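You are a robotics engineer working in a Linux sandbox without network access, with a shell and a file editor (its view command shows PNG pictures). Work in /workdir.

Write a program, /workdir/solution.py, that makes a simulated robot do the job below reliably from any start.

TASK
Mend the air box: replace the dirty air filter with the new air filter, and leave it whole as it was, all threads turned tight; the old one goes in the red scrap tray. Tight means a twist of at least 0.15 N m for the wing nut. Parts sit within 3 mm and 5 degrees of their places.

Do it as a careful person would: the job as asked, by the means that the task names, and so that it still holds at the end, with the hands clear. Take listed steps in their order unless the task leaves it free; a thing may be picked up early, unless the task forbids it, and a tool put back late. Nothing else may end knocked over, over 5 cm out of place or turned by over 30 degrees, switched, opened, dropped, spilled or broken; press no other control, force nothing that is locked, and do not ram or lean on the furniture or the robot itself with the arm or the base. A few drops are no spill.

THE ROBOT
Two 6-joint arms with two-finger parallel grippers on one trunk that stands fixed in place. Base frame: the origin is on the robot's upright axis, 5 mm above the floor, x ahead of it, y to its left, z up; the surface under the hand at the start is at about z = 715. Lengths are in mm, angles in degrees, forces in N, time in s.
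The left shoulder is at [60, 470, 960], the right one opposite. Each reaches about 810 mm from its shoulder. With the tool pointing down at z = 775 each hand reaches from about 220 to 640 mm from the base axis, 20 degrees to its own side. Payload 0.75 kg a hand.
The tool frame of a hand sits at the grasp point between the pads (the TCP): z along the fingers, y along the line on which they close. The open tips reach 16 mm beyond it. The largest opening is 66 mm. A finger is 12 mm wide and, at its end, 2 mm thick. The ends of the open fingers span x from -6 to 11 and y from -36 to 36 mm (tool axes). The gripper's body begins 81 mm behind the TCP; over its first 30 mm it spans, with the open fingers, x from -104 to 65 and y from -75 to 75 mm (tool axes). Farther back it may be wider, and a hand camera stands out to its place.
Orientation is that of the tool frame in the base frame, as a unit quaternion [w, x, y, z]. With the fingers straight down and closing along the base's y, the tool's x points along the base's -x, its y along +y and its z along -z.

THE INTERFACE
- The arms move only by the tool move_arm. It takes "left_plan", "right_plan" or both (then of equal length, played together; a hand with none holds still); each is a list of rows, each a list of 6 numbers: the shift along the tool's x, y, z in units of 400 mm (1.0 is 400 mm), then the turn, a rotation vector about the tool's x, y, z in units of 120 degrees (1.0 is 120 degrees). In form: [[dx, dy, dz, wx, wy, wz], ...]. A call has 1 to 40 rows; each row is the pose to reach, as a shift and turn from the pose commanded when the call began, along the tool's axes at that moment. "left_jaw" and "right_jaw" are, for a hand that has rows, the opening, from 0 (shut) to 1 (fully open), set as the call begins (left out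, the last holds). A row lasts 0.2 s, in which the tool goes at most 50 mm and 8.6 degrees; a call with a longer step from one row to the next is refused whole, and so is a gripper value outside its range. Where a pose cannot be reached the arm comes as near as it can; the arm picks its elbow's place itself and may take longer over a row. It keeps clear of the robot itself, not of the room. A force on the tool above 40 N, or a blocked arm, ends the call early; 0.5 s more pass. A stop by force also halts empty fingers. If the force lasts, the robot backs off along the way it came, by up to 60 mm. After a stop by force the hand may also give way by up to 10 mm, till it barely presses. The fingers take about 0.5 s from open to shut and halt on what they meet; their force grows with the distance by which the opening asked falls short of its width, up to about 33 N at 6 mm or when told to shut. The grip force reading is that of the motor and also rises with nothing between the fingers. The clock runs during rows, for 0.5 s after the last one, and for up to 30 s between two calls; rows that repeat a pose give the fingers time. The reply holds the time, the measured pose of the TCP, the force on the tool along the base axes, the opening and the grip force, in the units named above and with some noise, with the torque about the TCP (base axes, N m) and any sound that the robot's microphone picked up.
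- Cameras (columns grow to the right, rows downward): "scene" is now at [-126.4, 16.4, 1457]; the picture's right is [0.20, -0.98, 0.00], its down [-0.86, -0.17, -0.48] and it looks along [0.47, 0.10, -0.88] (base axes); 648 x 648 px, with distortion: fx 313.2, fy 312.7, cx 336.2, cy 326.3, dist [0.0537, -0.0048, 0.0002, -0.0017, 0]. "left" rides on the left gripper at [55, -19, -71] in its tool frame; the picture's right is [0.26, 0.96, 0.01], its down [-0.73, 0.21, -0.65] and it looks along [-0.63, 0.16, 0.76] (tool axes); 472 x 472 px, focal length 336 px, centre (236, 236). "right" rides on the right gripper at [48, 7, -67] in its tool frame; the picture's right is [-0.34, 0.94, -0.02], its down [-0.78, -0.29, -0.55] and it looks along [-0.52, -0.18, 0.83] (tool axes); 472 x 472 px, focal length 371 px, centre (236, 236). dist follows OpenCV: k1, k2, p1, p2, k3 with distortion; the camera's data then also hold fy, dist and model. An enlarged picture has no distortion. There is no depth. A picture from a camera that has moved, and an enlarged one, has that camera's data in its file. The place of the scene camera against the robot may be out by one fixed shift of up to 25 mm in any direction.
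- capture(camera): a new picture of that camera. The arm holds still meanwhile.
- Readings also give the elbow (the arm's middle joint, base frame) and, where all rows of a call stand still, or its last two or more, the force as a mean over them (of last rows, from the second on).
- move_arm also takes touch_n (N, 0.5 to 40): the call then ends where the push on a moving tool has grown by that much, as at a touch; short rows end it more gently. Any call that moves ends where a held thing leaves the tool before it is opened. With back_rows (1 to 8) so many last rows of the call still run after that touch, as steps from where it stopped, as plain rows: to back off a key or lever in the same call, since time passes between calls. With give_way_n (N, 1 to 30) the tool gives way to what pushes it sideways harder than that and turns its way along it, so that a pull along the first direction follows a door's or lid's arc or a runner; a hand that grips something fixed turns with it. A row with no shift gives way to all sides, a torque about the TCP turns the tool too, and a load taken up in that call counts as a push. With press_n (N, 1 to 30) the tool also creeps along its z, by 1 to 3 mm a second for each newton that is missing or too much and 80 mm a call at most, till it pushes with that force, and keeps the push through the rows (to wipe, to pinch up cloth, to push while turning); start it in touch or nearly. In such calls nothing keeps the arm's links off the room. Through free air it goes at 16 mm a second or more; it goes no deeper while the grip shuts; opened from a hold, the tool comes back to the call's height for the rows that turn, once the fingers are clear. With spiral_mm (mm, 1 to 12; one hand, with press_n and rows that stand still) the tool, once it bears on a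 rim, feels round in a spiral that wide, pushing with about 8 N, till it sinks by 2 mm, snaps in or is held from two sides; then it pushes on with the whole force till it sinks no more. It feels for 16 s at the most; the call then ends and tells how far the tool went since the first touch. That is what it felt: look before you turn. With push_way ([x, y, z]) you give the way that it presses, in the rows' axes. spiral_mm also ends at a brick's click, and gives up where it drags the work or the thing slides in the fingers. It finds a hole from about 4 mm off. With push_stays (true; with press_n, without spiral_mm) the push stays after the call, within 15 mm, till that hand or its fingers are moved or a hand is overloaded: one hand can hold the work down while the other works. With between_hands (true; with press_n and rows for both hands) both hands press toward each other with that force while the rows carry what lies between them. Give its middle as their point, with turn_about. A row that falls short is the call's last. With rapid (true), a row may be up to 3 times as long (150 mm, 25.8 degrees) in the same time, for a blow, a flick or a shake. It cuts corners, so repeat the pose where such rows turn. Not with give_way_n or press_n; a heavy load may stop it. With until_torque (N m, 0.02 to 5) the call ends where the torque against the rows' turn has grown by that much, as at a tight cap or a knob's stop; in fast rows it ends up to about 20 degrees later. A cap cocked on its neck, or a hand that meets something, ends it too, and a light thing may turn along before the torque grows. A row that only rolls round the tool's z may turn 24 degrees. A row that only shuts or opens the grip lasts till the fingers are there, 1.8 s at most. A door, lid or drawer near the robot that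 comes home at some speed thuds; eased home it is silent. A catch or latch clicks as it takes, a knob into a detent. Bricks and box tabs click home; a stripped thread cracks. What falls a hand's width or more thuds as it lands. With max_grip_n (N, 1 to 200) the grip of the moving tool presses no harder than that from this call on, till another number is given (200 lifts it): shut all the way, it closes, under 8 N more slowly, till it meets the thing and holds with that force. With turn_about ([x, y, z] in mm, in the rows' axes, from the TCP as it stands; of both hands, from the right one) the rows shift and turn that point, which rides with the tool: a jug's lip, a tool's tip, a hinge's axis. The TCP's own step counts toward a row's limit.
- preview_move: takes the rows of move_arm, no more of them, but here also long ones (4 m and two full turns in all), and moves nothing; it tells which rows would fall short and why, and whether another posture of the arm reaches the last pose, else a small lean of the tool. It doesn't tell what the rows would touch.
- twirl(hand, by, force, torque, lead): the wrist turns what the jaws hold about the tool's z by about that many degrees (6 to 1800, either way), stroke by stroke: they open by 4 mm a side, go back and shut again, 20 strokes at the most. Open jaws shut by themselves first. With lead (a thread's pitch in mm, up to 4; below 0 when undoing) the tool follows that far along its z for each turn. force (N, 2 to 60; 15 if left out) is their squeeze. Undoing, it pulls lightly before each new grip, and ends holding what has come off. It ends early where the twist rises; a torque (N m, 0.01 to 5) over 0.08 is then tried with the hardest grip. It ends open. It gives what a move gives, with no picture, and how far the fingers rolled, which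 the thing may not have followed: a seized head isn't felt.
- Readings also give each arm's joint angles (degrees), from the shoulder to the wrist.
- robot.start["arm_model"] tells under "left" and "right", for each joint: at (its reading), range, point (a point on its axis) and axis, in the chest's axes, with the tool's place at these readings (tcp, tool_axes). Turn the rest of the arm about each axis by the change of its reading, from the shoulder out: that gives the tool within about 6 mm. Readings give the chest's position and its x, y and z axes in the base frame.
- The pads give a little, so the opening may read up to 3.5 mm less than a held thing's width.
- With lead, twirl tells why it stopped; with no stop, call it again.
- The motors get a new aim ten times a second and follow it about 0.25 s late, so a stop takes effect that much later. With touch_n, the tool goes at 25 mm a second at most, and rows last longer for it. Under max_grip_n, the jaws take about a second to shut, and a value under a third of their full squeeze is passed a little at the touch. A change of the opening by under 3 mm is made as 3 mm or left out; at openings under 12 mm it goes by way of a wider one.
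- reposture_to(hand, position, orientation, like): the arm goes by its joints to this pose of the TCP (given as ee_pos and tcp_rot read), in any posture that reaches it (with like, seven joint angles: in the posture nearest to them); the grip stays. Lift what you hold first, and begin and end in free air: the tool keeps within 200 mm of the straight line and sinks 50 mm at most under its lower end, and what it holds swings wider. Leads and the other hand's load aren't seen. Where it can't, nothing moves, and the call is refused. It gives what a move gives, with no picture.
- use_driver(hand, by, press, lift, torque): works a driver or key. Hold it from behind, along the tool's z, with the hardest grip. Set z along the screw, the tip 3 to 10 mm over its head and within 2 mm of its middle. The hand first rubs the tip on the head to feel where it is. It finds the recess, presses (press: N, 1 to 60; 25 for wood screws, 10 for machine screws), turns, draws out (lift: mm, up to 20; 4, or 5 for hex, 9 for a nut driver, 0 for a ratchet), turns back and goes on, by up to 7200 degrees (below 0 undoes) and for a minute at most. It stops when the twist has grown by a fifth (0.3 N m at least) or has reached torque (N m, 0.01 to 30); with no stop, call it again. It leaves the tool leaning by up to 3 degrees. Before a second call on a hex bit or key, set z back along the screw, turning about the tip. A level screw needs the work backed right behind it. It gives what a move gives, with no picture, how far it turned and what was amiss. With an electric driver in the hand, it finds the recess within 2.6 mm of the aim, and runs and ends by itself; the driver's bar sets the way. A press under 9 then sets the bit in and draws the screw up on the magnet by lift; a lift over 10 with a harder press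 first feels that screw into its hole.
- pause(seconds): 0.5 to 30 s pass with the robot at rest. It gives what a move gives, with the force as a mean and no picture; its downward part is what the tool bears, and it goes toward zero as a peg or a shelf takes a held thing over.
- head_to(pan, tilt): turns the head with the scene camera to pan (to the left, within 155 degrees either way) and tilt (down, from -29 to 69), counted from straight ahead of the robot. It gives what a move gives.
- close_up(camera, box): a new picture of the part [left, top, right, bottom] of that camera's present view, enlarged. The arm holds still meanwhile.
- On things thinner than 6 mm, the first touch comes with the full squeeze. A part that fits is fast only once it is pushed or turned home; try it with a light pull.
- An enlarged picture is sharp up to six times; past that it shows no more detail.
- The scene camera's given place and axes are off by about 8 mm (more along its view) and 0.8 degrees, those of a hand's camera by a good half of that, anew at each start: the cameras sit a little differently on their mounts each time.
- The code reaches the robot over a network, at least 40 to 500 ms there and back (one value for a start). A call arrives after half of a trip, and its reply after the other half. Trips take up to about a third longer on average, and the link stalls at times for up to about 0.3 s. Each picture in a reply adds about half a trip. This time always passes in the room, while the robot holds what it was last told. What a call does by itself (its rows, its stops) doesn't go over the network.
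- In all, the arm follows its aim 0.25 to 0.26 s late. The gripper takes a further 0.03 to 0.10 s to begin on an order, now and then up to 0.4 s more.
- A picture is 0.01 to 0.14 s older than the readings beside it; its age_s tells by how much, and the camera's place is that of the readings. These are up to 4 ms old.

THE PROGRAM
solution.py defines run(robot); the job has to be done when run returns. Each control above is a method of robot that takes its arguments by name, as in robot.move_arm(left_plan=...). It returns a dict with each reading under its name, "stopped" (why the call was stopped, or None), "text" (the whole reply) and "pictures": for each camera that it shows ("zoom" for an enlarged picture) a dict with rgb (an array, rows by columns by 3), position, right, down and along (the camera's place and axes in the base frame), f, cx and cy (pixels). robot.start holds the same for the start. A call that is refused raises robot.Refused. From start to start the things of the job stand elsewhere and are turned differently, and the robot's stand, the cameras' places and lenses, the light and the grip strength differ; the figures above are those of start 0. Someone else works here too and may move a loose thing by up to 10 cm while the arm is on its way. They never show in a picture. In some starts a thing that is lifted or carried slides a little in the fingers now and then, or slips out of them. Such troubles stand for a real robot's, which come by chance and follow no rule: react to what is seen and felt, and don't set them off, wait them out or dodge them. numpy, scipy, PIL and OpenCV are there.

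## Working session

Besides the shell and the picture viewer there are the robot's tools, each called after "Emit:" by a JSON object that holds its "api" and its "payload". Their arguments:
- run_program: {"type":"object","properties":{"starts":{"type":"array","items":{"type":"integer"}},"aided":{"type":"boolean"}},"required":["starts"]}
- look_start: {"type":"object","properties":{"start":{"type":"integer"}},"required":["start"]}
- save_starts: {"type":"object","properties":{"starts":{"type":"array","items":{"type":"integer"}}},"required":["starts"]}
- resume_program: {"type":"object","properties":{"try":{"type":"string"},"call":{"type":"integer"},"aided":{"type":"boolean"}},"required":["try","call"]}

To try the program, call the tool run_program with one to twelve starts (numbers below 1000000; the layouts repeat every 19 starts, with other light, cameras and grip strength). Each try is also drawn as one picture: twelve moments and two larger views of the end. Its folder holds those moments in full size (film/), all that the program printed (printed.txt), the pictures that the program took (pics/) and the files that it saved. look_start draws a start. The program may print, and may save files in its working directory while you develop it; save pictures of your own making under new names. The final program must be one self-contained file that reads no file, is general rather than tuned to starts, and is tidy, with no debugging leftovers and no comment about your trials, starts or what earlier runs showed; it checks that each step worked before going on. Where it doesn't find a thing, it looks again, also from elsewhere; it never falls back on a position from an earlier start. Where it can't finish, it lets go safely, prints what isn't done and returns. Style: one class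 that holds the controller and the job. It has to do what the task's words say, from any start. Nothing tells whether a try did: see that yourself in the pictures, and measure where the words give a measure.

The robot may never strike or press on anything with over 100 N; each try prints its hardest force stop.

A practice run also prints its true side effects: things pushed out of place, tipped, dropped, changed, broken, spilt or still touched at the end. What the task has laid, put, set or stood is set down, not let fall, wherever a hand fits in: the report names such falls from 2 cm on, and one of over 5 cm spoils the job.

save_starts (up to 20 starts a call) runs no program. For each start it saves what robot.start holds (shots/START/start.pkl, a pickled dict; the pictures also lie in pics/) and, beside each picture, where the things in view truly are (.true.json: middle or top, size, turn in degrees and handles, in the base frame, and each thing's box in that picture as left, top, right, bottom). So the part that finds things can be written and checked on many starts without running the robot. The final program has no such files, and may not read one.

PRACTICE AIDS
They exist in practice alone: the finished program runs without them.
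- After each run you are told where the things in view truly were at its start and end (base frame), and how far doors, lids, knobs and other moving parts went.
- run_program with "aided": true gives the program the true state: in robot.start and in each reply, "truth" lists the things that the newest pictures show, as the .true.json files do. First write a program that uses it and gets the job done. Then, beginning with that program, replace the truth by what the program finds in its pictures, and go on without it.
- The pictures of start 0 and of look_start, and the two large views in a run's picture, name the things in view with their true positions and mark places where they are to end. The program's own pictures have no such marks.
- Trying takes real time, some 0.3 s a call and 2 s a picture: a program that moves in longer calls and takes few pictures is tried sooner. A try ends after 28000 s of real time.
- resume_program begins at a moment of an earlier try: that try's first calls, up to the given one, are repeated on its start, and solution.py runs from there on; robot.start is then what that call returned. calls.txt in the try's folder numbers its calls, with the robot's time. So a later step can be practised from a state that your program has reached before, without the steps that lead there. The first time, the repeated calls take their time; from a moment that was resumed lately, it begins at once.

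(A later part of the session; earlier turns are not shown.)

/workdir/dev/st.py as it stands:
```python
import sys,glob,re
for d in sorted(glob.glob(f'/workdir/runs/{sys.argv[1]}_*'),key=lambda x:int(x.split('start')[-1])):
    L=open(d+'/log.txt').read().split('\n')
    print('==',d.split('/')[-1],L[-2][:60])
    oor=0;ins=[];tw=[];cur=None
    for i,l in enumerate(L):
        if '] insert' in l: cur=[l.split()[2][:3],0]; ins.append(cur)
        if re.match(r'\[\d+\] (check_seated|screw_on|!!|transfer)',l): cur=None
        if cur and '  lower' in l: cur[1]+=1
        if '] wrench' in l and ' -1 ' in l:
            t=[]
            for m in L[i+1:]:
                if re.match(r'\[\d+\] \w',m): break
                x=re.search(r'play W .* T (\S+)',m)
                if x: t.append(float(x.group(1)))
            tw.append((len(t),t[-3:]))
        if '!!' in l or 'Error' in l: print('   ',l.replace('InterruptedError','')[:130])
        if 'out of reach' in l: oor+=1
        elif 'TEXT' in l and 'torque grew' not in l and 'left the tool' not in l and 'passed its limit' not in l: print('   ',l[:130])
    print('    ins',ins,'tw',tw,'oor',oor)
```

Emit:
{"api": "run_program", "payload": {"starts": [62,64,65,66,67,68,69,70,71,72,73,75], "aided": true}}

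```text
start 62: the program ran to its end; ended at 2501 s after 1652 calls; force stops 0; side effects: none; picture: runs/034_start62/film.png
truly, at the start (base frame, mm): black air box middle [418.0, -57.0, 756.0], turned -145.0 degrees; new air filter middle [367.0, -282.0, 738.0], turned 12.0 degrees; grey air box cover middle [418.0, -57.0, 783.0], turned -145.0 degrees; wing nut middle [470.0, -19.0, 799.0], turned -145.0 degrees; wing nut middle [365.0, -94.0, 799.0], turned -145.0 degrees; scrap top [554.0, 280.0, 714.0], turned -83.0 degrees; small rag middle [677.0, -308.0, 888.0], its own corners [[642.0, -249.0, 881.0], [620.0, -323.0, 867.0], [711.0, -367.0, 900.0], [738.0, -290.0, 891.0]], 79% lying open; valve spring middle [501.0, -316.0, 729.0], turned -160.0 degrees; narrow oily rag middle [747.0, -235.0, 891.0], its own corners [[677.0, -203.0, 877.0], [701.0, -297.0, 886.0], [810.0, -267.0, 911.0], [784.0, -172.0, 906.0]], 76% lying open; red scrap tray middle [554.0, 280.0, 728.0], turned -83.0 degrees
truly, at the end (base frame, mm): black air box middle [437.0, -97.0, 756.0], turned -160.0 degrees; grey air box cover middle [437.0, -96.0, 783.0], turned -160.0 degrees; wing nut middle [497.0, -75.0, 800.0], turned -47.0 degrees; wing nut middle [377.0, -119.0, 799.0], turned -71.0 degrees; dirty air filter middle [558.0, 285.0, 742.0], turned -111.0 degrees; scrap top [554.0, 280.0, 714.0], turned -83.0 degrees; blue tray middle [219.0, -606.0, 724.0], turned -121.0 degrees; valve spring middle [501.0, -316.0, 729.0], turned -160.0 degrees; small rag middle [677.0, -308.0, 888.0], its own corners [[642.0, -249.0, 881.0], [620.0, -323.0, 867.0], [711.0, -367.0, 900.0], [738.0, -290.0, 891.0]], 79% lying open

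start 64: the program ran to its end; ended at 1719 s after 1149 calls; force stops 0; side effects: none; picture: runs/034_start64/film.png
truly, at the start (base frame, mm): black air box middle [461.0, 10.0, 758.0], turned -176.0 degrees; new air filter middle [437.0, -312.0, 741.0], turned -14.0 degrees; grey air box cover middle [461.0, 10.0, 786.0], turned -176.0 degrees; wing nut middle [525.0, 15.0, 801.0], turned -176.0 degrees; wing nut middle [398.0, 6.0, 801.0], turned -176.0 degrees; scrap top [671.0, 255.0, 717.0], turned -103.0 degrees; valve spring middle [578.0, -306.0, 732.0], turned -143.0 degrees; small rag middle [697.0, -335.0, 891.0], its own corners [[668.0, -273.0, 883.0], [639.0, -344.0, 870.0], [725.0, -396.0, 902.0], [760.0, -323.0, 894.0]], 79% lying open
truly, at the end (base frame, mm): black air box middle [462.0, 6.0, 758.0], turned 176.0 degrees; new air filter middle [462.0, 6.0, 755.0], turned 176.0 degrees; grey air box cover middle [462.0, 6.0, 786.0], turned 176.0 degrees; wing nut middle [525.0, 2.0, 801.0], turned 2.0 degrees; wing nut middle [398.0, 10.0, 801.0], turned 1.0 degrees; dirty air filter middle [673.0, 273.0, 745.0], turned -177.0 degrees; scrap top [671.0, 255.0, 717.0], turned -103.0 degrees; blue tray middle [241.0, -560.0, 727.0], turned -129.0 degrees; small rag middle [697.0, -335.0, 891.0], its own corners [[668.0, -273.0, 883.0], [639.0, -344.0, 870.0], [725.0, -396.0, 902.0], [760.0, -323.0, 894.0]], 79% lying open

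start 65: the program ran to its end; ended at 1589 s after 1058 calls; force stops 0; side effects: none; picture: runs/034_start65/film.png
truly, at the start (base frame, mm): black air box middle [294.0, 41.0, 775.0], turned -90.0 degrees; new air filter middle [468.0, -157.0, 757.0], turned 173.0 degrees; grey air box cover middle [294.0, 41.0, 802.0], turned -90.0 degrees; wing nut middle [294.0, 105.0, 818.0], turned -90.0 degrees; wing nut middle [294.0, -23.0, 818.0], turned -90.0 degrees; scrap top [288.0, 320.0, 733.0], turned -80.0 degrees; red scrap tray middle [288.0, 320.0, 747.0], turned -80.0 degrees; air box leaflet middle [482.0, 445.0, 862.0], turned -81.0 degrees; T-handle scraper middle [739.0, 263.0, 923.0], turned 179.0 degrees; cream-handled pick middle [743.0, 237.0, 922.0], turned -4.0 degrees; cylinder head middle [753.0, 398.0, 969.0], turned -88.0 degrees; narrow oily rag middle [732.0, 54.0, 910.0], its own corners [[658.0, 34.0, 896.0], [737.0, -23.0, 905.0], [801.0, 71.0, 930.0], [719.0, 127.0, 925.0]], 76% lying open
truly, at the end (base frame, mm): black air box middle [291.0, 40.0, 775.0], turned -91.0 degrees; grey air box cover middle [291.0, 41.0, 802.0], turned -91.0 degrees; wing nut middle [292.0, 104.0, 818.0], turned -75.0 degrees; wing nut middle [290.0, -24.0, 818.0], turned 87.0 degrees; dirty air filter middle [289.0, 319.0, 761.0], turned -81.0 degrees; scrap top [288.0, 320.0, 733.0], turned -80.0 degrees; air box leaflet middle [482.0, 445.0, 862.0], turned -81.0 degrees; red scrap tray middle [288.0, 320.0, 747.0], turned -80.0 degrees; yellow cloth middle [345.0, -525.0, 746.0], its own corners [[279.0, -473.0, 730.0], [330.0, -557.0, 730.0], [446.0, -594.0, 730.0], [451.0, -481.0, 739.0]], 24% lying open

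start 66: the program ran to its end; ended at 1473 s after 1084 calls; force stops 0; side effects: none; picture: runs/034_start66/film.png
truly, at the start (base frame, mm): black air box middle [382.0, 104.0, 775.0], turned -101.0 degrees; new air filter middle [574.0, -206.0, 758.0], turned -7.0 degrees; grey air box cover middle [382.0, 104.0, 803.0], turned -101.0 degrees; wing nut middle [394.0, 167.0, 818.0], turned -101.0 degrees; wing nut middle [370.0, 41.0, 818.0], turned -101.0 degrees; scrap top [382.0, 321.0, 734.0], turned -103.0 degrees; red scrap tray middle [382.0, 321.0, 747.0], turned -103.0 degrees; valve spring middle [618.0, -79.0, 749.0], turned -117.0 degrees; air box leaflet middle [608.0, 507.0, 863.0], turned -89.0 degrees; T-handle scraper middle [830.0, 253.0, 924.0], turned 177.0 degrees
truly, at the end (base frame, mm): black air box middle [380.0, 107.0, 775.0], turned -101.0 degrees; grey air box cover middle [380.0, 107.0, 803.0], turned -101.0 degrees; wing nut middle [392.0, 170.0, 818.0], turned 111.0 degrees; wing nut middle [367.0, 44.0, 818.0], turned 19.0 degrees; dirty air filter middle [384.0, 323.0, 762.0], turned -103.0 degrees; scrap top [382.0, 321.0, 734.0], turned -103.0 degrees; red scrap tray middle [382.0, 321.0, 747.0], turned -103.0 degrees; yellow cloth middle [357.0, -476.0, 747.0], its own corners [[299.0, -416.0, 730.0], [339.0, -506.0, 730.0], [449.0, -557.0, 730.0], [469.0, -446.0, 739.0]], 24% lying open; air box leaflet middle [608.0, 507.0, 863.0], turned -89.0 degrees

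start 67: the program ran to its end; ended at 1938 s after 1040 calls; force stops 0; side effects: none; picture: runs/034_start67/film.png
truly, at the start (base frame, mm): black air box middle [442.0, 124.0, 773.0], turned -52.0 degrees; new air filter middle [489.0, -132.0, 755.0], turned 36.0 degrees; grey air box cover middle [442.0, 124.0, 800.0], turned -52.0 degrees; wing nut middle [403.0, 175.0, 816.0], turned -52.0 degrees; wing nut middle [482.0, 73.0, 816.0], turned -52.0 degrees; scrap top [304.0, 337.0, 731.0], turned -86.0 degrees; red scrap tray middle [304.0, 337.0, 745.0], turned -86.0 degrees; T-handle scraper middle [765.0, 321.0, 922.0], turned -176.0 degrees; air box leaflet middle [532.0, 495.0, 860.0], turned -85.0 degrees; cream-handled pick middle [771.0, 295.0, 921.0], turned 1.0 degrees; valve spring middle [620.0, -76.0, 746.0], turned -27.0 degrees
truly, at the end (base frame, mm): black air box middle [428.0, 136.0, 773.0], turned -55.0 degrees; grey air box cover middle [428.0, 136.0, 800.0], turned -55.0 degrees; wing nut middle [391.0, 188.0, 816.0], turned 127.0 degrees; wing nut middle [465.0, 84.0, 816.0], turned 112.0 degrees; dirty air filter middle [309.0, 333.0, 759.0], turned -86.0 degrees; scrap top [304.0, 337.0, 731.0], turned -86.0 degrees; red scrap tray middle [304.0, 337.0, 745.0], turned -86.0 degrees; air box leaflet middle [532.0, 495.0, 860.0], turned -85.0 degrees; yellow cloth middle [382.0, -458.0, 745.0], its own corners [[317.0, -405.0, 728.0], [366.0, -490.0, 728.0], [482.0, -528.0, 728.0], [489.0, -415.0, 737.0]], 24% lying open

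start 68: the program ran to its end; ended at 1680 s after 992 calls; force stops 0; side effects: none; picture: runs/034_start68/film.png
truly, at the start (base frame, mm): black air box middle [431.0, -178.0, 766.0], turned -102.0 degrees; new air filter middle [372.0, -407.0, 748.0], turned 97.0 degrees; grey air box cover middle [431.0, -178.0, 793.0], turned -102.0 degrees; wing nut middle [445.0, -116.0, 808.0], turned -102.0 degrees; wing nut middle [418.0, -241.0, 808.0], turned -102.0 degrees; scrap top [442.0, 89.0, 724.0], turned -100.0 degrees; red scrap tray middle [442.0, 89.0, 737.0], turned -100.0 degrees; valve spring middle [541.0, -394.0, 739.0], turned -151.0 degrees; air box leaflet middle [661.0, 209.0, 853.0], turned -100.0 degrees; small rag middle [760.0, -328.0, 898.0], its own corners [[705.0, -288.0, 890.0], [714.0, -365.0, 877.0], [815.0, -367.0, 909.0], [809.0, -286.0, 901.0]], 79% lying open
truly, at the end (base frame, mm): black air box middle [428.0, -180.0, 766.0], turned -103.0 degrees; new air filter middle [428.0, -179.0, 762.0], turned 76.0 degrees; grey air box cover middle [429.0, -180.0, 793.0], turned -103.0 degrees; wing nut middle [443.0, -117.0, 808.0], turned 4.0 degrees; wing nut middle [414.0, -242.0, 808.0], turned 158.0 degrees; dirty air filter middle [441.0, 86.0, 752.0], turned -102.0 degrees; scrap top [442.0, 89.0, 724.0], turned -100.0 degrees; valve spring middle [541.0, -394.0, 739.0], turned -151.0 degrees; yellow cloth middle [258.0, -678.0, 737.0], its own corners [[211.0, -609.0, 721.0], [235.0, -704.0, 721.0], [336.0, -772.0, 721.0], [373.0, -666.0, 730.0]], 24% lying open

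start 69: the program ran to its end; ended at 2182 s after 1395 calls; force stops 2, the hardest at 40 N; side effects: none; picture: runs/034_start69/film.png
truly, at the start (base frame, mm): black air box middle [472.0, -32.0, 769.0], turned -36.0 degrees; new air filter middle [598.0, -306.0, 752.0], turned -180.0 degrees; grey air box cover middle [472.0, -32.0, 797.0], turned -36.0 degrees; wing nut middle [420.0, 5.0, 812.0], turned -36.0 degrees; wing nut middle [524.0, -70.0, 812.0], turned -36.0 degrees; scrap top [364.0, 243.0, 728.0], turned -66.0 degrees; red scrap tray middle [364.0, 243.0, 741.0], turned -66.0 degrees; air box leaflet middle [590.0, 386.0, 857.0], turned -82.0 degrees
truly, at the end (base frame, mm): black air box middle [483.0, -52.0, 769.0], turned -42.0 degrees; grey air box cover middle [484.0, -52.0, 797.0], turned -41.0 degrees; wing nut middle [436.0, -9.0, 812.0], turned 37.0 degrees; wing nut middle [531.0, -94.0, 812.0], turned -21.0 degrees; dirty air filter middle [363.0, 249.0, 756.0], turned -66.0 degrees; scrap top [364.0, 243.0, 728.0], turned -66.0 degrees; red scrap tray middle [364.0, 243.0, 741.0], turned -66.0 degrees; yellow cloth middle [437.0, -574.0, 741.0], its own corners [[373.0, -519.0, 724.0], [421.0, -605.0, 724.0], [536.0, -645.0, 724.0], [545.0, -532.0, 733.0]], 24% lying open; air box leaflet middle [590.0, 386.0, 857.0], turned -82.0 degrees

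start 70: the program ran to its end; ended at 1549 s after 1071 calls; force stops 0; side effects: none; picture: runs/034_start70/film.png
truly, at the start (base frame, mm): black air box middle [454.0, 52.0, 760.0], turned -42.0 degrees; new air filter middle [595.0, -163.0, 743.0], turned 98.0 degrees; grey air box cover middle [454.0, 52.0, 788.0], turned -42.0 degrees; wing nut middle [406.0, 95.0, 803.0], turned -42.0 degrees; wing nut middle [501.0, 9.0, 803.0], turned -42.0 degrees; scrap top [332.0, 340.0, 719.0], turned -73.0 degrees; red scrap tray middle [332.0, 340.0, 732.0], turned -73.0 degrees; air box leaflet middle [537.0, 494.0, 848.0], turned -76.0 degrees
truly, at the end (base frame, mm): black air box middle [453.0, 55.0, 760.0], turned -42.0 degrees; grey air box cover middle [453.0, 54.0, 788.0], turned -42.0 degrees; wing nut middle [405.0, 97.0, 803.0], turned 122.0 degrees; wing nut middle [500.0, 12.0, 804.0], turned 150.0 degrees; dirty air filter middle [338.0, 337.0, 747.0], turned -72.0 degrees; scrap top [332.0, 340.0, 719.0], turned -73.0 degrees; red scrap tray middle [332.0, 340.0, 732.0], turned -73.0 degrees; air box leaflet middle [537.0, 494.0, 848.0], turned -76.0 degrees; yellow cloth middle [493.0, -465.0, 732.0], its own corners [[424.0, -418.0, 716.0], [481.0, -498.0, 716.0], [600.0, -524.0, 716.0], [596.0, -411.0, 725.0]], 24% lying open

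start 71: the program ran to its end; ended at 1359 s after 960 calls; force stops 0; side effects: none; picture: runs/034_start71/film.png
truly, at the start (base frame, mm): black air box middle [383.0, -7.0, 770.0], turned -93.0 degrees; new air filter middle [486.0, -223.0, 752.0], turned 29.0 degrees; grey air box cover middle [383.0, -7.0, 797.0], turned -93.0 degrees; wing nut middle [387.0, 57.0, 813.0], turned -93.0 degrees; wing nut middle [380.0, -70.0, 813.0], turned -93.0 degrees; scrap top [389.0, 236.0, 728.0], turned -64.0 degrees; red scrap tray middle [389.0, 236.0, 742.0], turned -64.0 degrees; valve spring middle [660.0, -128.0, 743.0], turned -46.0 degrees; yellow cloth middle [415.0, -540.0, 741.0], its own corners [[352.0, -485.0, 725.0], [398.0, -571.0, 725.0], [513.0, -612.0, 725.0], [523.0, -500.0, 734.0]], 24% lying open; air box leaflet middle [598.0, 398.0, 857.0], turned -85.0 degrees; small rag middle [815.0, -77.0, 902.0], its own corners [[751.0, -52.0, 895.0], [779.0, -124.0, 881.0], [878.0, -101.0, 914.0], [852.0, -24.0, 905.0]], 79% lying open
truly, at the end (base frame, mm): black air box middle [381.0, -5.0, 770.0], turned -93.0 degrees; grey air box cover middle [381.0, -5.0, 797.0], turned -93.0 degrees; wing nut middle [384.0, 59.0, 813.0], turned 30.0 degrees; wing nut middle [377.0, -69.0, 813.0], turned 101.0 degrees; dirty air filter middle [390.0, 230.0, 756.0], turned -65.0 degrees; scrap top [389.0, 236.0, 728.0], turned -64.0 degrees; yellow cloth middle [415.0, -540.0, 741.0], its own corners [[352.0, -485.0, 725.0], [398.0, -571.0, 725.0], [513.0, -612.0, 725.0], [523.0, -500.0, 734.0]], 24% lying open; red scrap tray middle [389.0, 236.0, 742.0], turned -64.0 degrees; air box leaflet middle [598.0, 398.0, 857.0],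 turned -85.0 degrees

start 72: the program ran to its end; ended at 1506 s after 1064 calls; force stops 0; side effects: none; picture: runs/034_start72/film.png
truly, at the start (base frame, mm): black air box middle [461.0, -17.0, 762.0], turned -118.0 degrees; new air filter middle [487.0, -219.0, 745.0], turned 39.0 degrees; grey air box cover middle [461.0, -17.0, 790.0], turned -118.0 degrees; wing nut middle [491.0, 39.0, 805.0], turned -118.0 degrees; wing nut middle [431.0, -74.0, 805.0], turned -118.0 degrees; scrap top [332.0, 237.0, 721.0], turned -126.0 degrees; red scrap tray middle [332.0, 237.0, 734.0], turned -126.0 degrees; valve spring middle [676.0, -139.0, 736.0], turned -119.0 degrees; air box leaflet middle [533.0, 416.0, 850.0], turned -81.0 degrees; T-handle scraper middle [778.0, 244.0, 911.0], turned 174.0 degrees
truly, at the end (base frame, mm): black air box middle [455.0, -7.0, 762.0], turned -116.0 degrees; grey air box cover middle [455.0, -7.0, 790.0], turned -116.0 degrees; wing nut middle [483.0, 51.0, 805.0], turned 116.0 degrees; wing nut middle [427.0, -64.0, 805.0], turned 7.0 degrees; dirty air filter middle [337.0, 240.0, 749.0], turned -127.0 degrees; scrap top [332.0, 237.0, 721.0], turned -126.0 degrees; air box leaflet middle [533.0, 416.0, 850.0], turned -81.0 degrees; red scrap tray middle [332.0, 237.0, 734.0], turned -126.0 degrees; yellow cloth middle [429.0, -570.0, 734.0], its own corners [[362.0, -519.0, 718.0], [415.0, -601.0, 718.0], [532.0, -634.0, 718.0], [534.0, -521.0, 726.0]], 24% lying open

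start 73: the program ran to its end; ended at 1689 s after 1052 calls; force stops 0; side effects: none; picture: runs/034_start73/film.png
truly, at the start (base frame, mm): black air box middle [429.0, 88.0, 758.0], turned -79.0 degrees; new air filter middle [618.0, -152.0, 740.0], turned -78.0 degrees; grey air box cover middle [429.0, 88.0, 785.0], turned -79.0 degrees; wing nut middle [417.0, 151.0, 800.0], turned -79.0 degrees; wing nut middle [440.0, 25.0, 800.0], turned -79.0 degrees; scrap top [421.0, 428.0, 716.0], turned -107.0 degrees; yellow cloth middle [404.0, -448.0, 729.0], its own corners [[344.0, -389.0, 713.0], [386.0, -478.0, 713.0], [498.0, -526.0, 713.0], [515.0, -414.0, 722.0]], 24% lying open; blue tray middle [631.0, -477.0, 726.0], turned -88.0 degrees; red scrap tray middle [421.0, 428.0, 729.0], turned -107.0 degrees; air box leaflet middle [633.0, 490.0, 845.0], turned -88.0 degrees
truly, at the end (base frame, mm): black air box middle [413.0, 100.0, 758.0], turned -79.0 degrees; grey air box cover middle [413.0, 101.0, 785.0], turned -80.0 degrees; wing nut middle [401.0, 163.0, 800.0], turned 124.0 degrees; wing nut middle [425.0, 37.0, 800.0], turned -101.0 degrees; dirty air filter middle [420.0, 429.0, 744.0], turned -106.0 degrees; scrap top [421.0, 428.0, 716.0], turned -107.0 degrees; red scrap tray middle [421.0, 428.0, 729.0], turned -107.0 degrees; yellow cloth middle [404.0, -448.0, 729.0], its own corners [[344.0, -389.0, 713.0], [386.0, -478.0, 713.0], [498.0, -526.0, 713.0], [515.0, -414.0, 722.0]], 24% lying open; air box leaflet middle [633.0, 490.0, 845.0], turned -88.0 degrees

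start 75: the program ran to its end; ended at 1851 s after 1068 calls; force stops 0; side effects: none; picture: runs/034_start75/film.png
truly, at the start (base frame, mm): black air box middle [526.0, 115.0, 773.0], turned -42.0 degrees; new air filter middle [401.0, -171.0, 756.0], turned 116.0 degrees; grey air box cover middle [526.0, 115.0, 801.0], turned -42.0 degrees; wing nut middle [478.0, 158.0, 816.0], turned -42.0 degrees; wing nut middle [574.0, 73.0, 816.0], turned -42.0 degrees; scrap top [367.0, 386.0, 732.0], turned -99.0 degrees; red scrap tray middle [367.0, 386.0, 745.0], turned -99.0 degrees; valve spring middle [544.0, -77.0, 747.0], turned -33.0 degrees; air box leaflet middle [579.0, 515.0, 861.0], turned -87.0 degrees; T-handle scraper middle [824.0, 294.0, 922.0], turned -180.0 degrees; narrow oily rag middle [782.0, 107.0, 909.0], its own corners [[706.0, 95.0, 895.0], [778.0, 30.0, 903.0], [852.0, 115.0, 929.0], [777.0, 180.0, 923.0]], 76% lying open; yellow cloth middle [331.0, -425.0, 745.0], its own corners [[272.0, -365.0, 729.0], [312.0, -455.0, 729.0], [424.0, -505.0, 729.0], [442.0, -393.0, 738.0]], 24% lying open; cream-handled pick middle [828.0, 268.0, 921.0], turned -2.0 degrees; small rag middle [765.0, 7.0, 906.0], its own corners [[703.0, 36.0, 898.0], [726.0, -37.0, 885.0], [826.0, -22.0, 917.0], [806.0, 56.0, 909.0]], 79% lying open
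truly, at the end (base frame, mm): black air box middle [513.0, 121.0, 773.0], turned -46.0 degrees; grey air box cover middle [514.0, 121.0, 801.0], turned -46.0 degrees; wing nut middle [469.0, 167.0, 816.0], turned 138.0 degrees; wing nut middle [558.0, 75.0, 816.0], turned 108.0 degrees; dirty air filter middle [369.0, 386.0, 760.0], turned 81.0 degrees; scrap top [367.0, 386.0, 732.0], turned -99.0 degrees; red scrap tray middle [367.0, 386.0, 745.0], turned -99.0 degrees; yellow cloth middle [331.0, -425.0, 745.0], its own corners [[272.0, -365.0, 729.0], [312.0, -455.0, 729.0], [424.0, -505.0, 729.0], [442.0, -393.0, 738.0]], 24% lying open; air box leaflet middle [579.0, 515.0, 861.0], turned -87.0 degrees
```

```bash
cd /workdir && python3 dev/st.py 034 | head -150; ls; ls src dev
```

```text
== 034_start62 [1652] END real 2797 cpu 187
    [751] !! screw_on ('the first wing nut is not where it was') 
    [804] !! transfer ('the fingers met something at the first wing nut') 
    [831] !! transfer ('the fingers met something at the first wing nut') 
    [856] !! transfer ('the fingers met something at the first wing nut') 
    [881] !! transfer ('the fingers met something at the first wing nut') 
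    ins [['new', 1], ['cov', 1], ['fir', 2], ['fir', 1], ['sec', 1]] tw [(26, [0.27, 0.23, 0.3]), (26, [0.14, 0.23, 0.15]), (26, [0.37, 0.34, 0.39]), (26, [0.49, 0.36, 0.36]), (26, [0.3, 0.33, 0.34]), (12, [0.43, 0.52, 0.49]), (26, [0.24, 0.3, 0.28]), (26, [0.06, 0.02, 0.11]), (4, [0.43, 0.55, 0.52])] oor 1
== 034_start64 [1149] END real 2067 cpu 165
    [367] !! transfer ('the cover slipped out of the fingers') 
    ins [['new', 1], ['cov', 1], ['fir', 1], ['sec', 1]] tw [(10, [0.47, 0.47, 0.48]), (8, [0.49, 0.51, 0.53])] oor 0
== 034_start65 [1058] END real 1841 cpu 107
    ins [['new', 1], ['cov', 1], ['fir', 1], ['sec', 8]] tw [(17, [0.27, 0.52, 0.64]), (9, [0.44, 0.41, 0.54])] oor 0
== 034_start66 [1084] END real 1799 cpu 136
    [374] !! transfer ('the dirty filter slipped out of the fingers') 
    [419] !! transfer ('the dirty filter slipped out of the fingers') 
    ins [['new', 1], ['cov', 1], ['fir', 1], ['sec', 1]] tw [(14, [0.44, 0.45, 0.5]), (11, [0.45, 0.47, 0.57])] oor 0
== 034_start67 [1040] END real 2025 cpu 114
    [479] !! transfer ('the new filter has moved') 
    ins [['new', 1], ['cov', 1], ['fir', 1], ['sec', 1]] tw [(10, [0.42, 0.49, 0.48]), (11, [0.45, 0.5, 0.49])] oor 0
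== 034_start68 [992] END real 1877 cpu 114
    [396] !! transfer ('the dirty filter has moved') 
    [414] !! transfer ('the dirty filter lies otherwise than planned for') 
    ins [['new', 1], ['cov', 1], ['fir', 1], ['sec', 1]] tw [(10, [0.43, 0.47, 0.51]), (8, [0.42, 0.51, 0.57])] oor 0
== 034_start69 [1395] END real 2440 cpu 207
    [394] !! transfer ('the cover slipped out of the fingers') 
    [803] !! screw_on ('the air box has moved') 
    [863] !! transfer ('the fingers met something at the first wing nut') 
    [882] !! transfer ('the arm was stopped: stopped in row 7 (left hand): the force on the tool passed its limit at 40 N (the reading
    [900] !! transfer ('the arm was stopped: stopped in row 7 (left hand): the force on the tool passed its limit at 40 N (the reading
    ins [['new', 1], ['cov', 1], ['fir', 2], ['fir', 1], ['sec', 1]] tw [(14, [0.44, 0.45, 0.51]), (16, [0.43, 0.5, 0.54])] oor 0
== 034_start70 [1071] END real 1791 cpu 110
    ins [['new', 1], ['cov', 1], ['fir', 1], ['sec', 1]] tw [(11, [0.41, 0.56, 0.56]), (26, [0.42, 0.49, 0.49])] oor 0
== 034_start71 [960] END real 1593 cpu 97
    ins [['new', 1], ['cov', 1], ['fir', 1], ['sec', 1]] tw [(15, [0.44, 0.47, 0.58]), (13, [0.45, 0.46, 0.48])] oor 0
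== 034_start72 [1064] END real 1801 cpu 118
    [552] !! transfer ('the cover slipped out of the fingers') 
    ins [['new', 1], ['cov', 0], ['cov', 1], ['fir', 2], ['sec', 1]] tw [(10, [0.47, 0.4, 0.53]), (14, [0.43, 0.49, 0.55])] oor 0
== 034_start73 [1052] END real 1855 cpu 108
    ins [['new', 1], ['cov', 1], ['fir', 1], ['sec', 1]] tw [(10, [0.48, 0.51, 0.47]), (12, [0.41, 0.48, 0.51])] oor 0
== 034_start75 [1068] END real 1984 cpu 108
    ins [['new', 1], ['cov', 1], ['fir', 1], ['sec', 1]] tw [(11, [0.56, 0.51, 0.55]), (13, [0.47, 0.46, 0.49])] oor 0
dev
mk.sh
pics
runs
shots
solution.py
src
src_018
src_027
src_029
src_032
start0
dev:
L.sh
bias.py
cal.py
cal2.py
deck.py
ed.py
g1.py
lib0.py
lib1.py
lib2.py
m1.png
m2.png
mont.py
ob.py
off.py
off2.py
plan.py
r1.py
r2.py
r3.py
r4.py
reg.py
rn.py
rp.py
sk.py
st.py
stopoff.py
t1.py
t10.py
t11.py
t12.py
t13.py
t14.py
t2.py
t3.py
t4.py
t5.py
t6.py
t7.py
t8.py
t9.py
tr.py
vis0.py
vt.py

src:
a_vision.py
b_job.py
c_debug.py
```

```bash
cd /workdir && cat src/a_vision.py
```

```text
"""Replace the air filter of an air box with two soft arms.

Things are known by their shape: a model is a list of convex parts whose outlines are matched to
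edges in the pictures. Poses are 4x4 matrices in the base frame, in mm; angles are in degrees.
"""
import itertools
from contextlib import suppress
from types import SimpleNamespace

import cv2
import numpy as np
from numpy.linalg import inv, norm
from scipy.linalg import block_diag
from scipy.spatial.transform import Rotation


# ---------------------------------------------------------------- geometry

def shift(x=0.0, y=0.0, z=0.0):
    pose = np.eye(4)
    pose[:3, 3] = x, y, z
    return pose


def turn(x=0.0, y=0.0, z=0.0):
    """The turn by a rotation vector."""
    pose = np.eye(4)
    pose[:3, :3] = cv2.Rodrigues(np.radians([x, y, z]))[0]
    return pose


def frame(position, axes):
    pose = shift(*position)
    pose[:3, :3] = Rotation.from_matrix(np.asarray(axes)[:3, :3]).as_matrix()
    return pose


def apply(pose, points):
    return np.asarray(points, float) @ pose[:3, :3].T + pose[:3, 3]


def turn_of(pose):
    return Rotation.from_matrix(pose[:3, :3]).as_rotvec(degrees=True)


def yaw_of(pose):
    return np.degrees(np.arctan2(pose[1, 0], pose[0, 0]))


def tilt_of(pose):
    return np.degrees(np.arccos(np.clip(pose[2, 2], -1, 1)))


def level(pose):
    return shift(*pose[:3, 3]) @ turn(z=yaw_of(pose))


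def nudged(pose, change, pivot=None):
    """The pose shifted by change[:3] and turned by change[3:] about a pivot, all in base axes."""
    pivot = pose[:3, 3] if pivot is None else pivot
    return shift(*(pivot + change[:3])) @ turn(*change[3:]) @ shift(*-pivot) @ pose


def blend(first, second, part):
    return nudged(first, part * np.r_[second[:3, 3] - first[:3, 3], turn_of(second @ inv(first))])


def apart(first, second):
    """The level distance between two poses."""
    return norm(first[:2, 3] - second[:2, 3])


def slide_between(first, second):
    """The level shift and the turn about the upright from one pose to another."""
    return np.r_[(second - first)[:2, 3], 0, 0, 0, yaw_of(second @ inv(first))]


def wrap(angle, period=360):
    return (angle + period / 2) % period - period / 2


# ---------------------------------------------------------------- shapes

LIGHT, DARK, BLUE, YELLOW, RED, CONTRAST = range(6)


def prism(half_length, half_width, radius, bottom, top, x=0.0):
    """Corner points of an upright prism over a rounded rectangle."""
    angles = np.radians((np.arange(4)[:, None] * 90 + np.linspace(0.01, 89.99, 7)).ravel())
    rays = np.c_[np.cos(angles), np.sin(angles)]
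    ring = np.sign(rays) * [half_length - radius, half_width - radius] + radius * rays + [x, 0]
    return np.array([[*point, z] for z in (bottom, top) for point in ring])


def wing(side):
    profile = ((5.9, 1.0), (11.1, 3.1), (15.4, 10.8), (14.5, 16.9), (9.2, 16.9), (5.3, 8.1))
    return np.array([[side * x, y, z] for x, z in profile for y in (-1.4, 1.4)])


def stud(length):
    """So much of a stud's end, in the frame of its tight nut."""
    return [(np.vstack([prism(3, 3, 3, 11 - length, 10), prism(2, 2, 2, 11, 11)]), CONTRAST, 8),
            (prism(3.5, 3.5, 3.5, 9 - length, 10.5 - length), None, 8)]


def fingers(opening):
    """Both fingers in the tool frame: their ends have outlines, the rest only hides."""
    def piece(side, *cuts):
        return np.array([[x, side * (opening / 2 + y), z] for z, xs, ys in cuts for x in xs for y in ys])

    tip, neck = (16, (0.3, 10), (0, 1.5)), (-8, (-7.6, 15.3), (1.9, 11.3))
    collar, root = (-7, (-9, 17), (0, 13)), (-60, (-30, 20), (0, 55))
    return [part for side in (1, -1)
            for part in ((piece(side, tip, neck), DARK, 0), (piece(side, collar, root), None, 1))]


def placed(model, pose, cue=True):
    """The model moved to a pose; without cue it only hides what lies behind it."""
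    return [(apply(pose, points), look if cue else None, layer) for points, look, layer in model]


def corners(model, pose=np.eye(4)):
    return apply(pose, np.vstack([part[0] for part in model]))


def lowest(model, pose):
    return corners(model, pose)[:, 2].min()


def resting(model, attitude):
    """The model turned to an attitude, with its middle over the origin and its lowest point level with it."""
    middle = apply(attitude, [0, 0, corners(model)[:, 2].max() / 2])
    return shift(*-middle[:2], -lowest(model, attitude)) @ attitude


# A part is (corner points, how it stands out from what is behind it, layer).
# It hides the outlines of the other parts up to its own layer.
BASE = [(prism(109.8, 59.1, 1, 1.3, 10.3), BLUE, 0), (prism(82.2, 43, 12.3, 10.3, 40), DARK, 1),
        (prism(78.6, 39.4, 9, 40, 40), DARK, 2)]
FILTER = [(prism(45.8, 23.5, 23.5, 0, 5), RED, 3), (prism(43, 21, 21, 5, 50), None, 3),
          (prism(45.8, 23.5, 23.5, 50.2, 55.2), RED, 4)]
COVER = [(prism(82, 43, 12.5, 0, 40), None, 5), (prism(82, 42.8, 12.5, 40, 40), CONTRAST, 6),
         (prism(14.9, 14.9, 14.9, 40, 66), DARK, 10), (prism(11.3, 11.3, 11.3, 66, 66), DARK, 11)]
HOLES = [(prism(4.1, 4.1, 4.1, 40, 40, x), DARK, 7) for x in (-64, 64)]
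NUT = [(prism(6.8, 6.8, 6.8, 0.2, 8.4), YELLOW, 9), (wing(1), YELLOW, 9), (wing(-1), YELLOW, 9)]
LUMP = [(prism(7, 7, 7, 1, 11), YELLOW, 0)]  # a nut that lies any way up
TRAY = [(np.vstack([prism(76, 56, 10, 0, 0), prism(79.3, 59.3, 10, 33, 35)]), RED, 0)]
DECK = [(prism(90.5, 600, 1, 835, 835, 90.5), None, 0)]  # the robot's own, in the base frame
PALM = [(points, None, 0) for points in (prism(23, 76, 5, -108, -78), prism(34, 34, 34, -260, -85),
                                         prism(42, 25, 10, -140, -85, -64), prism(23, 22, 10, -82, -58, 43))]


# ---------------------------------------------------------------- vision

def picture(data, camera, whole=None):
    """A picture with one plane for each way in which a part can stand out; whole is what it enlarges."""
    colours = cv2.split(cv2.GaussianBlur(np.float32(data["rgb"]), (0, 0), 1.0))
    red, green, blue = colours
    total = red + green + blue + 30
    light = np.log(total)
    glare = np.clip(3.3 * cv2.morphologyEx(light, cv2.MORPH_TOPHAT, np.ones((21, 21))) - 0.33, 0, 1)
    glare *= np.clip((np.minimum(red, green) - 140) / 50, 0, 1)
    planes = [light, -light, 3 * (blue - red) / total, 2 * (red + green - 2 * blue) / total + 0.6 * glare,
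              3 * (red - green) / total]
    axes = np.transpose([data["right"], data["down"], data["along"]])
    pic = SimpleNamespace(camera=camera, colours=colours, planes=planes, clear=np.ones_like(light), focal=data["f"],
                          centre=np.array([data["cx"], data["cy"]]) - 0.5, pose=frame(data["position"], axes),
                          fix=np.eye(4))
    pic.whole = whole or pic
    scale = pic.focal / pic.whole.focal
    pic.clear = cv2.warpAffine(pic.whole.clear, np.c_[scale * np.eye(2), pic.centre - scale * pic.whole.centre],
                               light.shape[::-1], borderMode=cv2.BORDER_REPLICATE)
    return pic


def moved(pic, change):
    """A copy of the picture with its camera's pose corrected."""
    return SimpleNamespace(**dict(vars(pic), pose=change @ pic.pose, fix=change @ pic.fix, clear=pic.clear.copy()))


def project(pic, points):
    seen = apply(inv(pic.pose), points)
    return seen[..., :2] / np.maximum(seen[..., 2:], 1.0) * pic.focal + pic.centre


def sample(plane, pixels):
    """Values of a plane at pixels of any shape; zero outside of the picture."""
    flat = np.float32(pixels).reshape(-1, 2)
    rows = np.resize(flat, (len(flat) // 1024 + 1, 1024, 2))
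    return cv2.remap(plane, rows, None, cv2.INTER_LINEAR).ravel()[:len(flat)].reshape(pixels.shape[:-1])


def silhouette(pic, points):
    pixels = np.int32(np.clip(project(pic, points), -20000, 20000))
    return cv2.fillConvexPoly(np.zeros(pic.clear.shape, np.uint8), cv2.convexHull(pixels), 1) > 0


def hide(pic, model, pose):
    """Leave out of all matching what lies behind this model."""
    for points, _, _ in placed(model, pose):
        pic.clear[silhouette(pic, points)] = 0


def outline(model, eye, spacing):
    """Points on the visible outlines of a model, the outlines' directions there, and their cues."""
    facing = Rotation.align_vectors([[0, 0, 1]], [-eye / norm(eye)])[0].as_matrix()

    def flatten(points):
        rays = (points - eye) @ facing.T
        return np.float32(rays[:, :2] / np.maximum(rays[:, 2:], 1.0) * norm(eye))

    rings = [points[cv2.convexHull(flatten(points), returnPoints=False).ravel()] for points, _, _ in model]
    flats = [flatten(ring) for ring in rings]
    found = []
    for ring, flat, (_, cue, layer) in zip(rings, flats, model):
        if cue is None:
            continue
        lengths = norm(np.roll(flat, -1, 0) - flat, axis=1)
        ends = np.cumsum(lengths)
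        number = int((ends[-1] + 40) / spacing)
        marks = (np.arange(number) + 0.5) / number * ends[-1]
        side = np.searchsorted(ends, marks)
        ways = (np.roll(ring, -1, 0) - ring)[side]
        points = ring[side] + ways * (1 - (ends[side] - marks) / lengths[side])[:, None]
        covers = [other for other, part in zip(flats, model) if other is not flat and part[2] >= layer]
        keep = np.array([all(cv2.pointPolygonTest(other, spot.tolist(), True) < -0.7 for other in covers)
                         for spot in flatten(points)])
        found.append((points[keep], (ways / norm(ways, axis=1)[:, None])[keep], np.full(keep.sum(), cue)))
    return [np.concatenate(column) for column in zip(*found)]


def traced(pic, model, pose, spacing=3):
    """The outline at a pose: its points, their pixels, the outward normals there and the cues."""
    points, ways, cues = outline(model, apply(inv(pose), pic.pose[:3, 3]), spacing)
    pixels = project(pic, apply(pose, points))
    along = project(pic, apply(pose, points + 0.1 * ways)) - pixels
    normals = along[:, ::-1] * [1, -1] / (norm(along, axis=1)[:, None] + 1e-9)
    return points, pixels, normals, cues


def steps(pic, cues, inside, outside):
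    """How much more the inside pixels show each cue than the outside ones; cues go by the first axis."""
    result = np.zeros(inside.shape[:-1], np.float32)
    for cue in np.unique(cues):
        rises = [sample(pic.planes[plane], inside[cues == cue]) - sample(pic.planes[plane], outside[cues == cue])
                 for plane in ((LIGHT, RED) if cue == CONTRAST else (cue,))]
        result[cues == cue] = norm(rises, axis=0) if cue == CONTRAST else rises[0]
    return result


def in_view(pic, model, pose):
    """The part of the traced outline that nothing hides."""
    points, pixels, normals, cues = traced(pic, model, pose)
    seen = sample(pic.clear, pixels - 4 * normals) * sample(pic.clear, pixels + 4 * normals) > 0.99
    return points[seen], pixels[seen], normals[seen], cues[seen]


def nearest_edges(pic, model, pose, reach):
    """For each outline point in view: the best edge within reach, with its normal and weight."""
    points, pixels, normals, cues = in_view(pic, model, pose)
    if not len(points):
        return points, pixels, normals, cues
    offsets = np.arange(-reach - 1, reach + 2)
    across = normals[:, None, None]
    spots = pixels[:, None, None] + across * offsets[:, None, None] + across[..., ::-1] * [[-1, 1], [0, 0], [1, -1]]
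    slope = norm([(sample(plane, spots - across) - sample(plane, spots + across)).mean(2) for plane in pic.colours],
                 axis=0)
    inside, outside = spots[:, 1:-1] - 3 * across, spots[:, 1:-1] + 3 * across
    middle = slope[:, 1:-1]
    strength = np.tanh(steps(pic, cues, inside, outside).mean(2) / 0.2) * np.clip((middle - 2) / 6, 0, 1)
    strength *= (middle >= slope[:, :-2]) & (middle > slope[:, 2:])
    strength *= (sample(pic.clear, inside) * sample(pic.clear, outside)).min(2) > 0.99
    best = (strength * middle ** 0.2 * np.exp(-0.5 * (offsets[1:-1] / reach) ** 2)).argmax(1)
    rows = np.arange(len(best))
    before, peak, after = (slope[rows, best + k] for k in range(3))
    offset = offsets[best + 1] + np.clip(0.5 * (before - after) / np.minimum(before - 2 * peak + after, -1e-6), -1, 1)
    return points, pixels + normals * offset[:, None], normals, np.clip(2.5 * strength[rows, best] - 0.25, 0, 1)


def fit(pics, model, guess, doubt, reaches=(8, 5, 3, 3)):
    """Refine a pose in one or more pictures; doubt is the guess's error in x, y, z and about them.

    Returns the pose and the share of the outline in view that lies on an edge.
    """
    change, prior = np.zeros(6), np.diag(np.array(doubt, float) ** -2)
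    for reach in reaches:
        found = [nearest_edges(pic, model, nudged(guess, change), reach) for pic in pics]
        weights = np.concatenate([each[3] for each in found])
        if len(weights) < 6:
            return guess, 0.0

        def misses(trial):
            pose = nudged(guess, trial)
            return np.concatenate([((project(pic, apply(pose, points)) - edges) * normals).sum(1)
                                   for pic, (points, edges, normals, _) in zip(pics, found)])

        for round_ in range(4):
            miss = misses(change)
            slopes = np.array([misses(change + 1e-3 * unit) - miss for unit in np.eye(6)]) / 1e-3
            spread = max(reach / (2 + round_), 1.0)
            trust = weights / (1 + (miss / spread) ** 2) ** 2 / spread ** 2
            change -= np.linalg.solve(slopes * trust @ slopes.T + prior, slopes @ (trust * miss) + prior @ change)
    expected = max(len(weights) + 2, sum(len(traced(pic, model, guess)[0]) for pic in pics) / 4)
    return nudged(guess, change), ((abs(misses(change)) < 1.8) * weights).sum() / expected


def merits(pic, model, guess, shifts, step):
    """For each shift of a guess: how much of its outline shows its cues, and how much of it counts."""
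    points, _, normals, cues = traced(pic, model, guess, 4 + 1.5 * step)
    points = apply(guess, points)
    pixels = project(pic, points[:, None] + shifts)
    gap = np.maximum(0.8 * step * pic.focal / norm(points - pic.pose[:3, 3], axis=1), 1.5)
    inside, outside = (pixels + sign * (normals * gap[:, None])[:, None] for sign in (-1, 1))
    seen = sample(pic.clear, inside) * sample(pic.clear, outside) > 0.99
    merit = np.tanh(steps(pic, cues, inside, outside) / 0.4) * np.where(cues == CONTRAST, 0.5, 1)[:, None]
    return (merit * seen).sum(0), seen.sum(0) + 0.2 * len(points) + 1


def search(pics, model, guesses, span, step, keep=4):
    """The most likely few poses among the guesses shifted level by up to span."""
    line = np.arange(-(span // step), span // step + 1) * step
    shifts = np.array([[x, y, 0.0] for x in line for y in line])
    ranked = []
    for guess in guesses:
        scores = np.divide(*np.sum([merits(pic, model, guess, shifts, step) for pic in pics], axis=0))
        ranked += [(scores[k], shift(*shifts[k]) @ guess) for k in np.argsort(-scores)[:12 * keep]]
    chosen = []
    for _, pose in sorted(ranked, key=lambda entry: -entry[0]):
        if all(norm((pose - other)[:3, 3]) > 2.5 * step or norm(turn_of(pose @ inv(other))) > 25 for other in chosen):
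            chosen.append(pose)
            if len(chosen) == keep:
                break
    return chosen


def match(pics, model, guesses, span, step, doubt, keep=4):
    """The best fitting pose near the guesses, and its quality.

    The first guess wins unless it is clearly beaten by a pose that shows about as much of the model.
    """
    scale = pics[0].focal / norm(guesses[0][:3, 3] - pics[0].pose[:3, 3])
    reaches = [reach for reach in (20, 12) if reach < 3 * step * scale] + [8, 5, 3, 3]
    fits = [fit(pics, model, guesses[0], doubt)]
    fits += [fit(pics, model, start, doubt, reaches) for start in search(pics, model, guesses, span, step, keep)]
    shown = np.array([1 + sum(len(in_view(pic, model, pose)[0]) for pic in pics) for pose, _ in fits])
    scores = [quality for _, quality in fits] * np.clip(1.15 * shown / shown[0], 0.7, 1)
    scores[0] += 0.06
    return fits[scores.argmax()]


def turned(pose, most, step):
    """The pose itself and its turns about the upright, by up to most either way."""
    return [nudged(pose, np.r_[0, 0, 0, 0, 0, yaw]) for yaw in sorted(np.arange(-most, most + 1, step), key=abs)]


# ---------------------------------------------------------------- arm kinematics

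DOWN = turn(y=180)
JOINTS = [0, 1, 3, 4, 5, 6]  # the third of the seven readings is no joint
TOOL_LENGTH = 199.7          # from the wrist to the TCP
EASY_REACH = 590             # from the shoulder to the wrist
LEANING_REACH = 712          # from the shoulder to the TCP of a leaning tool
ROLL_LIMIT = 170
STOP_LAG = np.array([0, -1.2, -0.2, 0, 0, 0])  # the aim that a stopped arm keeps against its weight


def forward(arm, angles):
    """The tool's pose at these joint angles, and its Jacobian."""
    chain, axes, pivots = arm.chest, [], []
    for joint, angle in zip(JOINTS, angles):
        axis, pivot = np.array(arm.model["axis"][joint]), np.array(arm.model["point"][joint])
        axes.append(chain[:3, :3] @ axis)
        pivots.append(apply(chain, pivot))
        chain = chain @ shift(*pivot) @ turn(*(axis / norm(axis) * (angle - arm.model["at"][joint]))) @ shift(*-pivot)
    pose = chain @ arm.tip
    return pose, np.radians(np.c_[np.cross(axes, pose[:3, 3] - pivots), TOOL_LENGTH * np.array(axes)].T)


def backward(arm, pose, angles):
    """The joint angles for a pose, next to the given ones."""
    for _ in range(30):
        reached, jacobian = forward(arm, angles)
        miss = np.r_[(pose - reached)[:3, 3], TOOL_LENGTH * np.radians(turn_of(pose @ inv(reached)))]
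        if norm(miss) < 0.01:
            break
        change = np.linalg.solve(jacobian.T @ jacobian + 1e-3 * np.eye(6), jacobian.T @ miss)
        angles = angles + change * min(1, 10 / abs(change).max())
    return angles


def lag(arm, angles, ways):
    """Where weight and friction leave each joint against its aim, after moving down (-1) or up (1)."""
    upper, fore = np.sin(np.radians([angles[1] + 11.3, angles[1] + angles[2]])) - [0, 1]
    falling = arm.bias[0] + [-0.13, -1.59 - 1.67 * upper - 0.72 * fore, -0.8, -0.15, -0.24, -0.17]
    rising = arm.bias[1] + [0.13, 0.07 - 0.41 * upper - 0.12 * fore, 0.03, 0.16, 0.28, 0.13]
    return (falling + rising + ways * (rising - falling)) / 2


def lean_of(pose):
    """The smallest turn that takes the upright to the pose's z."""
    axis = np.cross([0, 0, 1], pose[:3, 2])
    return axis / (norm(axis) + 1e-12) * tilt_of(pose)


def stance(arm, pose):
    """A tool pose as the wrist's place from the shoulder, its bearing, the lean and the roll against the bearing."""
    wrist = apply(pose, [0, 0, -TOOL_LENGTH]) - arm.shoulder
    bearing, lean = np.degrees(np.arctan2(wrist[1], wrist[0])), lean_of(pose @ DOWN)
    return wrist, bearing, lean, wrap(yaw_of(turn(*-lean) @ pose @ DOWN) - bearing)


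def stretch(arm, pose):
    """How far the wrist is from the shoulder with the tool upright over a nut at this pose."""
    return norm(pose[:3, 3] + [0, 0, 40] + TOOL_LENGTH * arm.skew[2, :3] - arm.shoulder)


def full_reach(wrists):
    """How far from the shoulder the wrist gets in these directions; downward, the shoulder's range limits it."""
    dips = np.degrees(np.arctan2(-wrists[..., 2], norm(wrists[..., :2], axis=-1)))
    return 606 * np.cos(np.radians(np.maximum(8.7, 12 + dips)))


def within_reach(arm, pose, pivot=None):
    """The pose, leaned toward the shoulder about a pivot as far as the arm needs."""
    for _ in range(180):
        wrist = stance(arm, pose)[0]
        if norm(wrist) <= full_reach(wrist):
            return pose
        pose = nudged(pose, np.r_[0, 0, 0, wrist[1], -wrist[0], 0] * 0.25 / norm(wrist[:2]), pivot)
    raise InterruptedError(f"the {arm.name} arm cannot reach that far")


def path(arm, start, goal, pace):
    """Poses on which the wrist goes straight and rolls the way that avoids its limit."""
    (wrist, bearing, lean, roll), (wrist_end, bearing_end, lean_end, roll_end) = stance(arm, start), stance(arm, goal)
    swing = wrap(bearing_end - bearing) + np.clip(roll_end, -ROLL_LIMIT - 3, ROLL_LIMIT + 3) - roll
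    count = int(max(norm((goal - start)[:3, 3]) / pace, abs(swing) / 7, norm(lean_end - lean) / 3)) + 1
    return [shift(*(arm.shoulder + wrist + part * (wrist_end - wrist))) @ turn(*(lean + part * (lean_end - lean)))
            @ turn(z=bearing + roll + part * swing) @ DOWN @ shift(z=TOOL_LENGTH)
            for part in np.arange(1, count + 1) / count]


# ---------------------------------------------------------------- the table from above

CELL = 5
GRID = np.dstack(np.meshgrid(np.arange(0, 850, CELL), np.arange(-750, 750, CELL)))


def cells(points):
    return (np.asarray(points)[..., :2] - GRID[0, 0]) / CELL


def footprint(points):
    patch = np.zeros(GRID.shape[:2], np.uint8)
    return cv2.fillConvexPoly(patch, cv2.convexHull(np.int32(cells(points).round())), 1) > 0


def grown(chart, margin):
    size = 2 * round(margin / CELL) + 1
    return cv2.dilate(np.float32(chart), cv2.getStructuringElement(cv2.MORPH_ELLIPSE, (size, size)))
```

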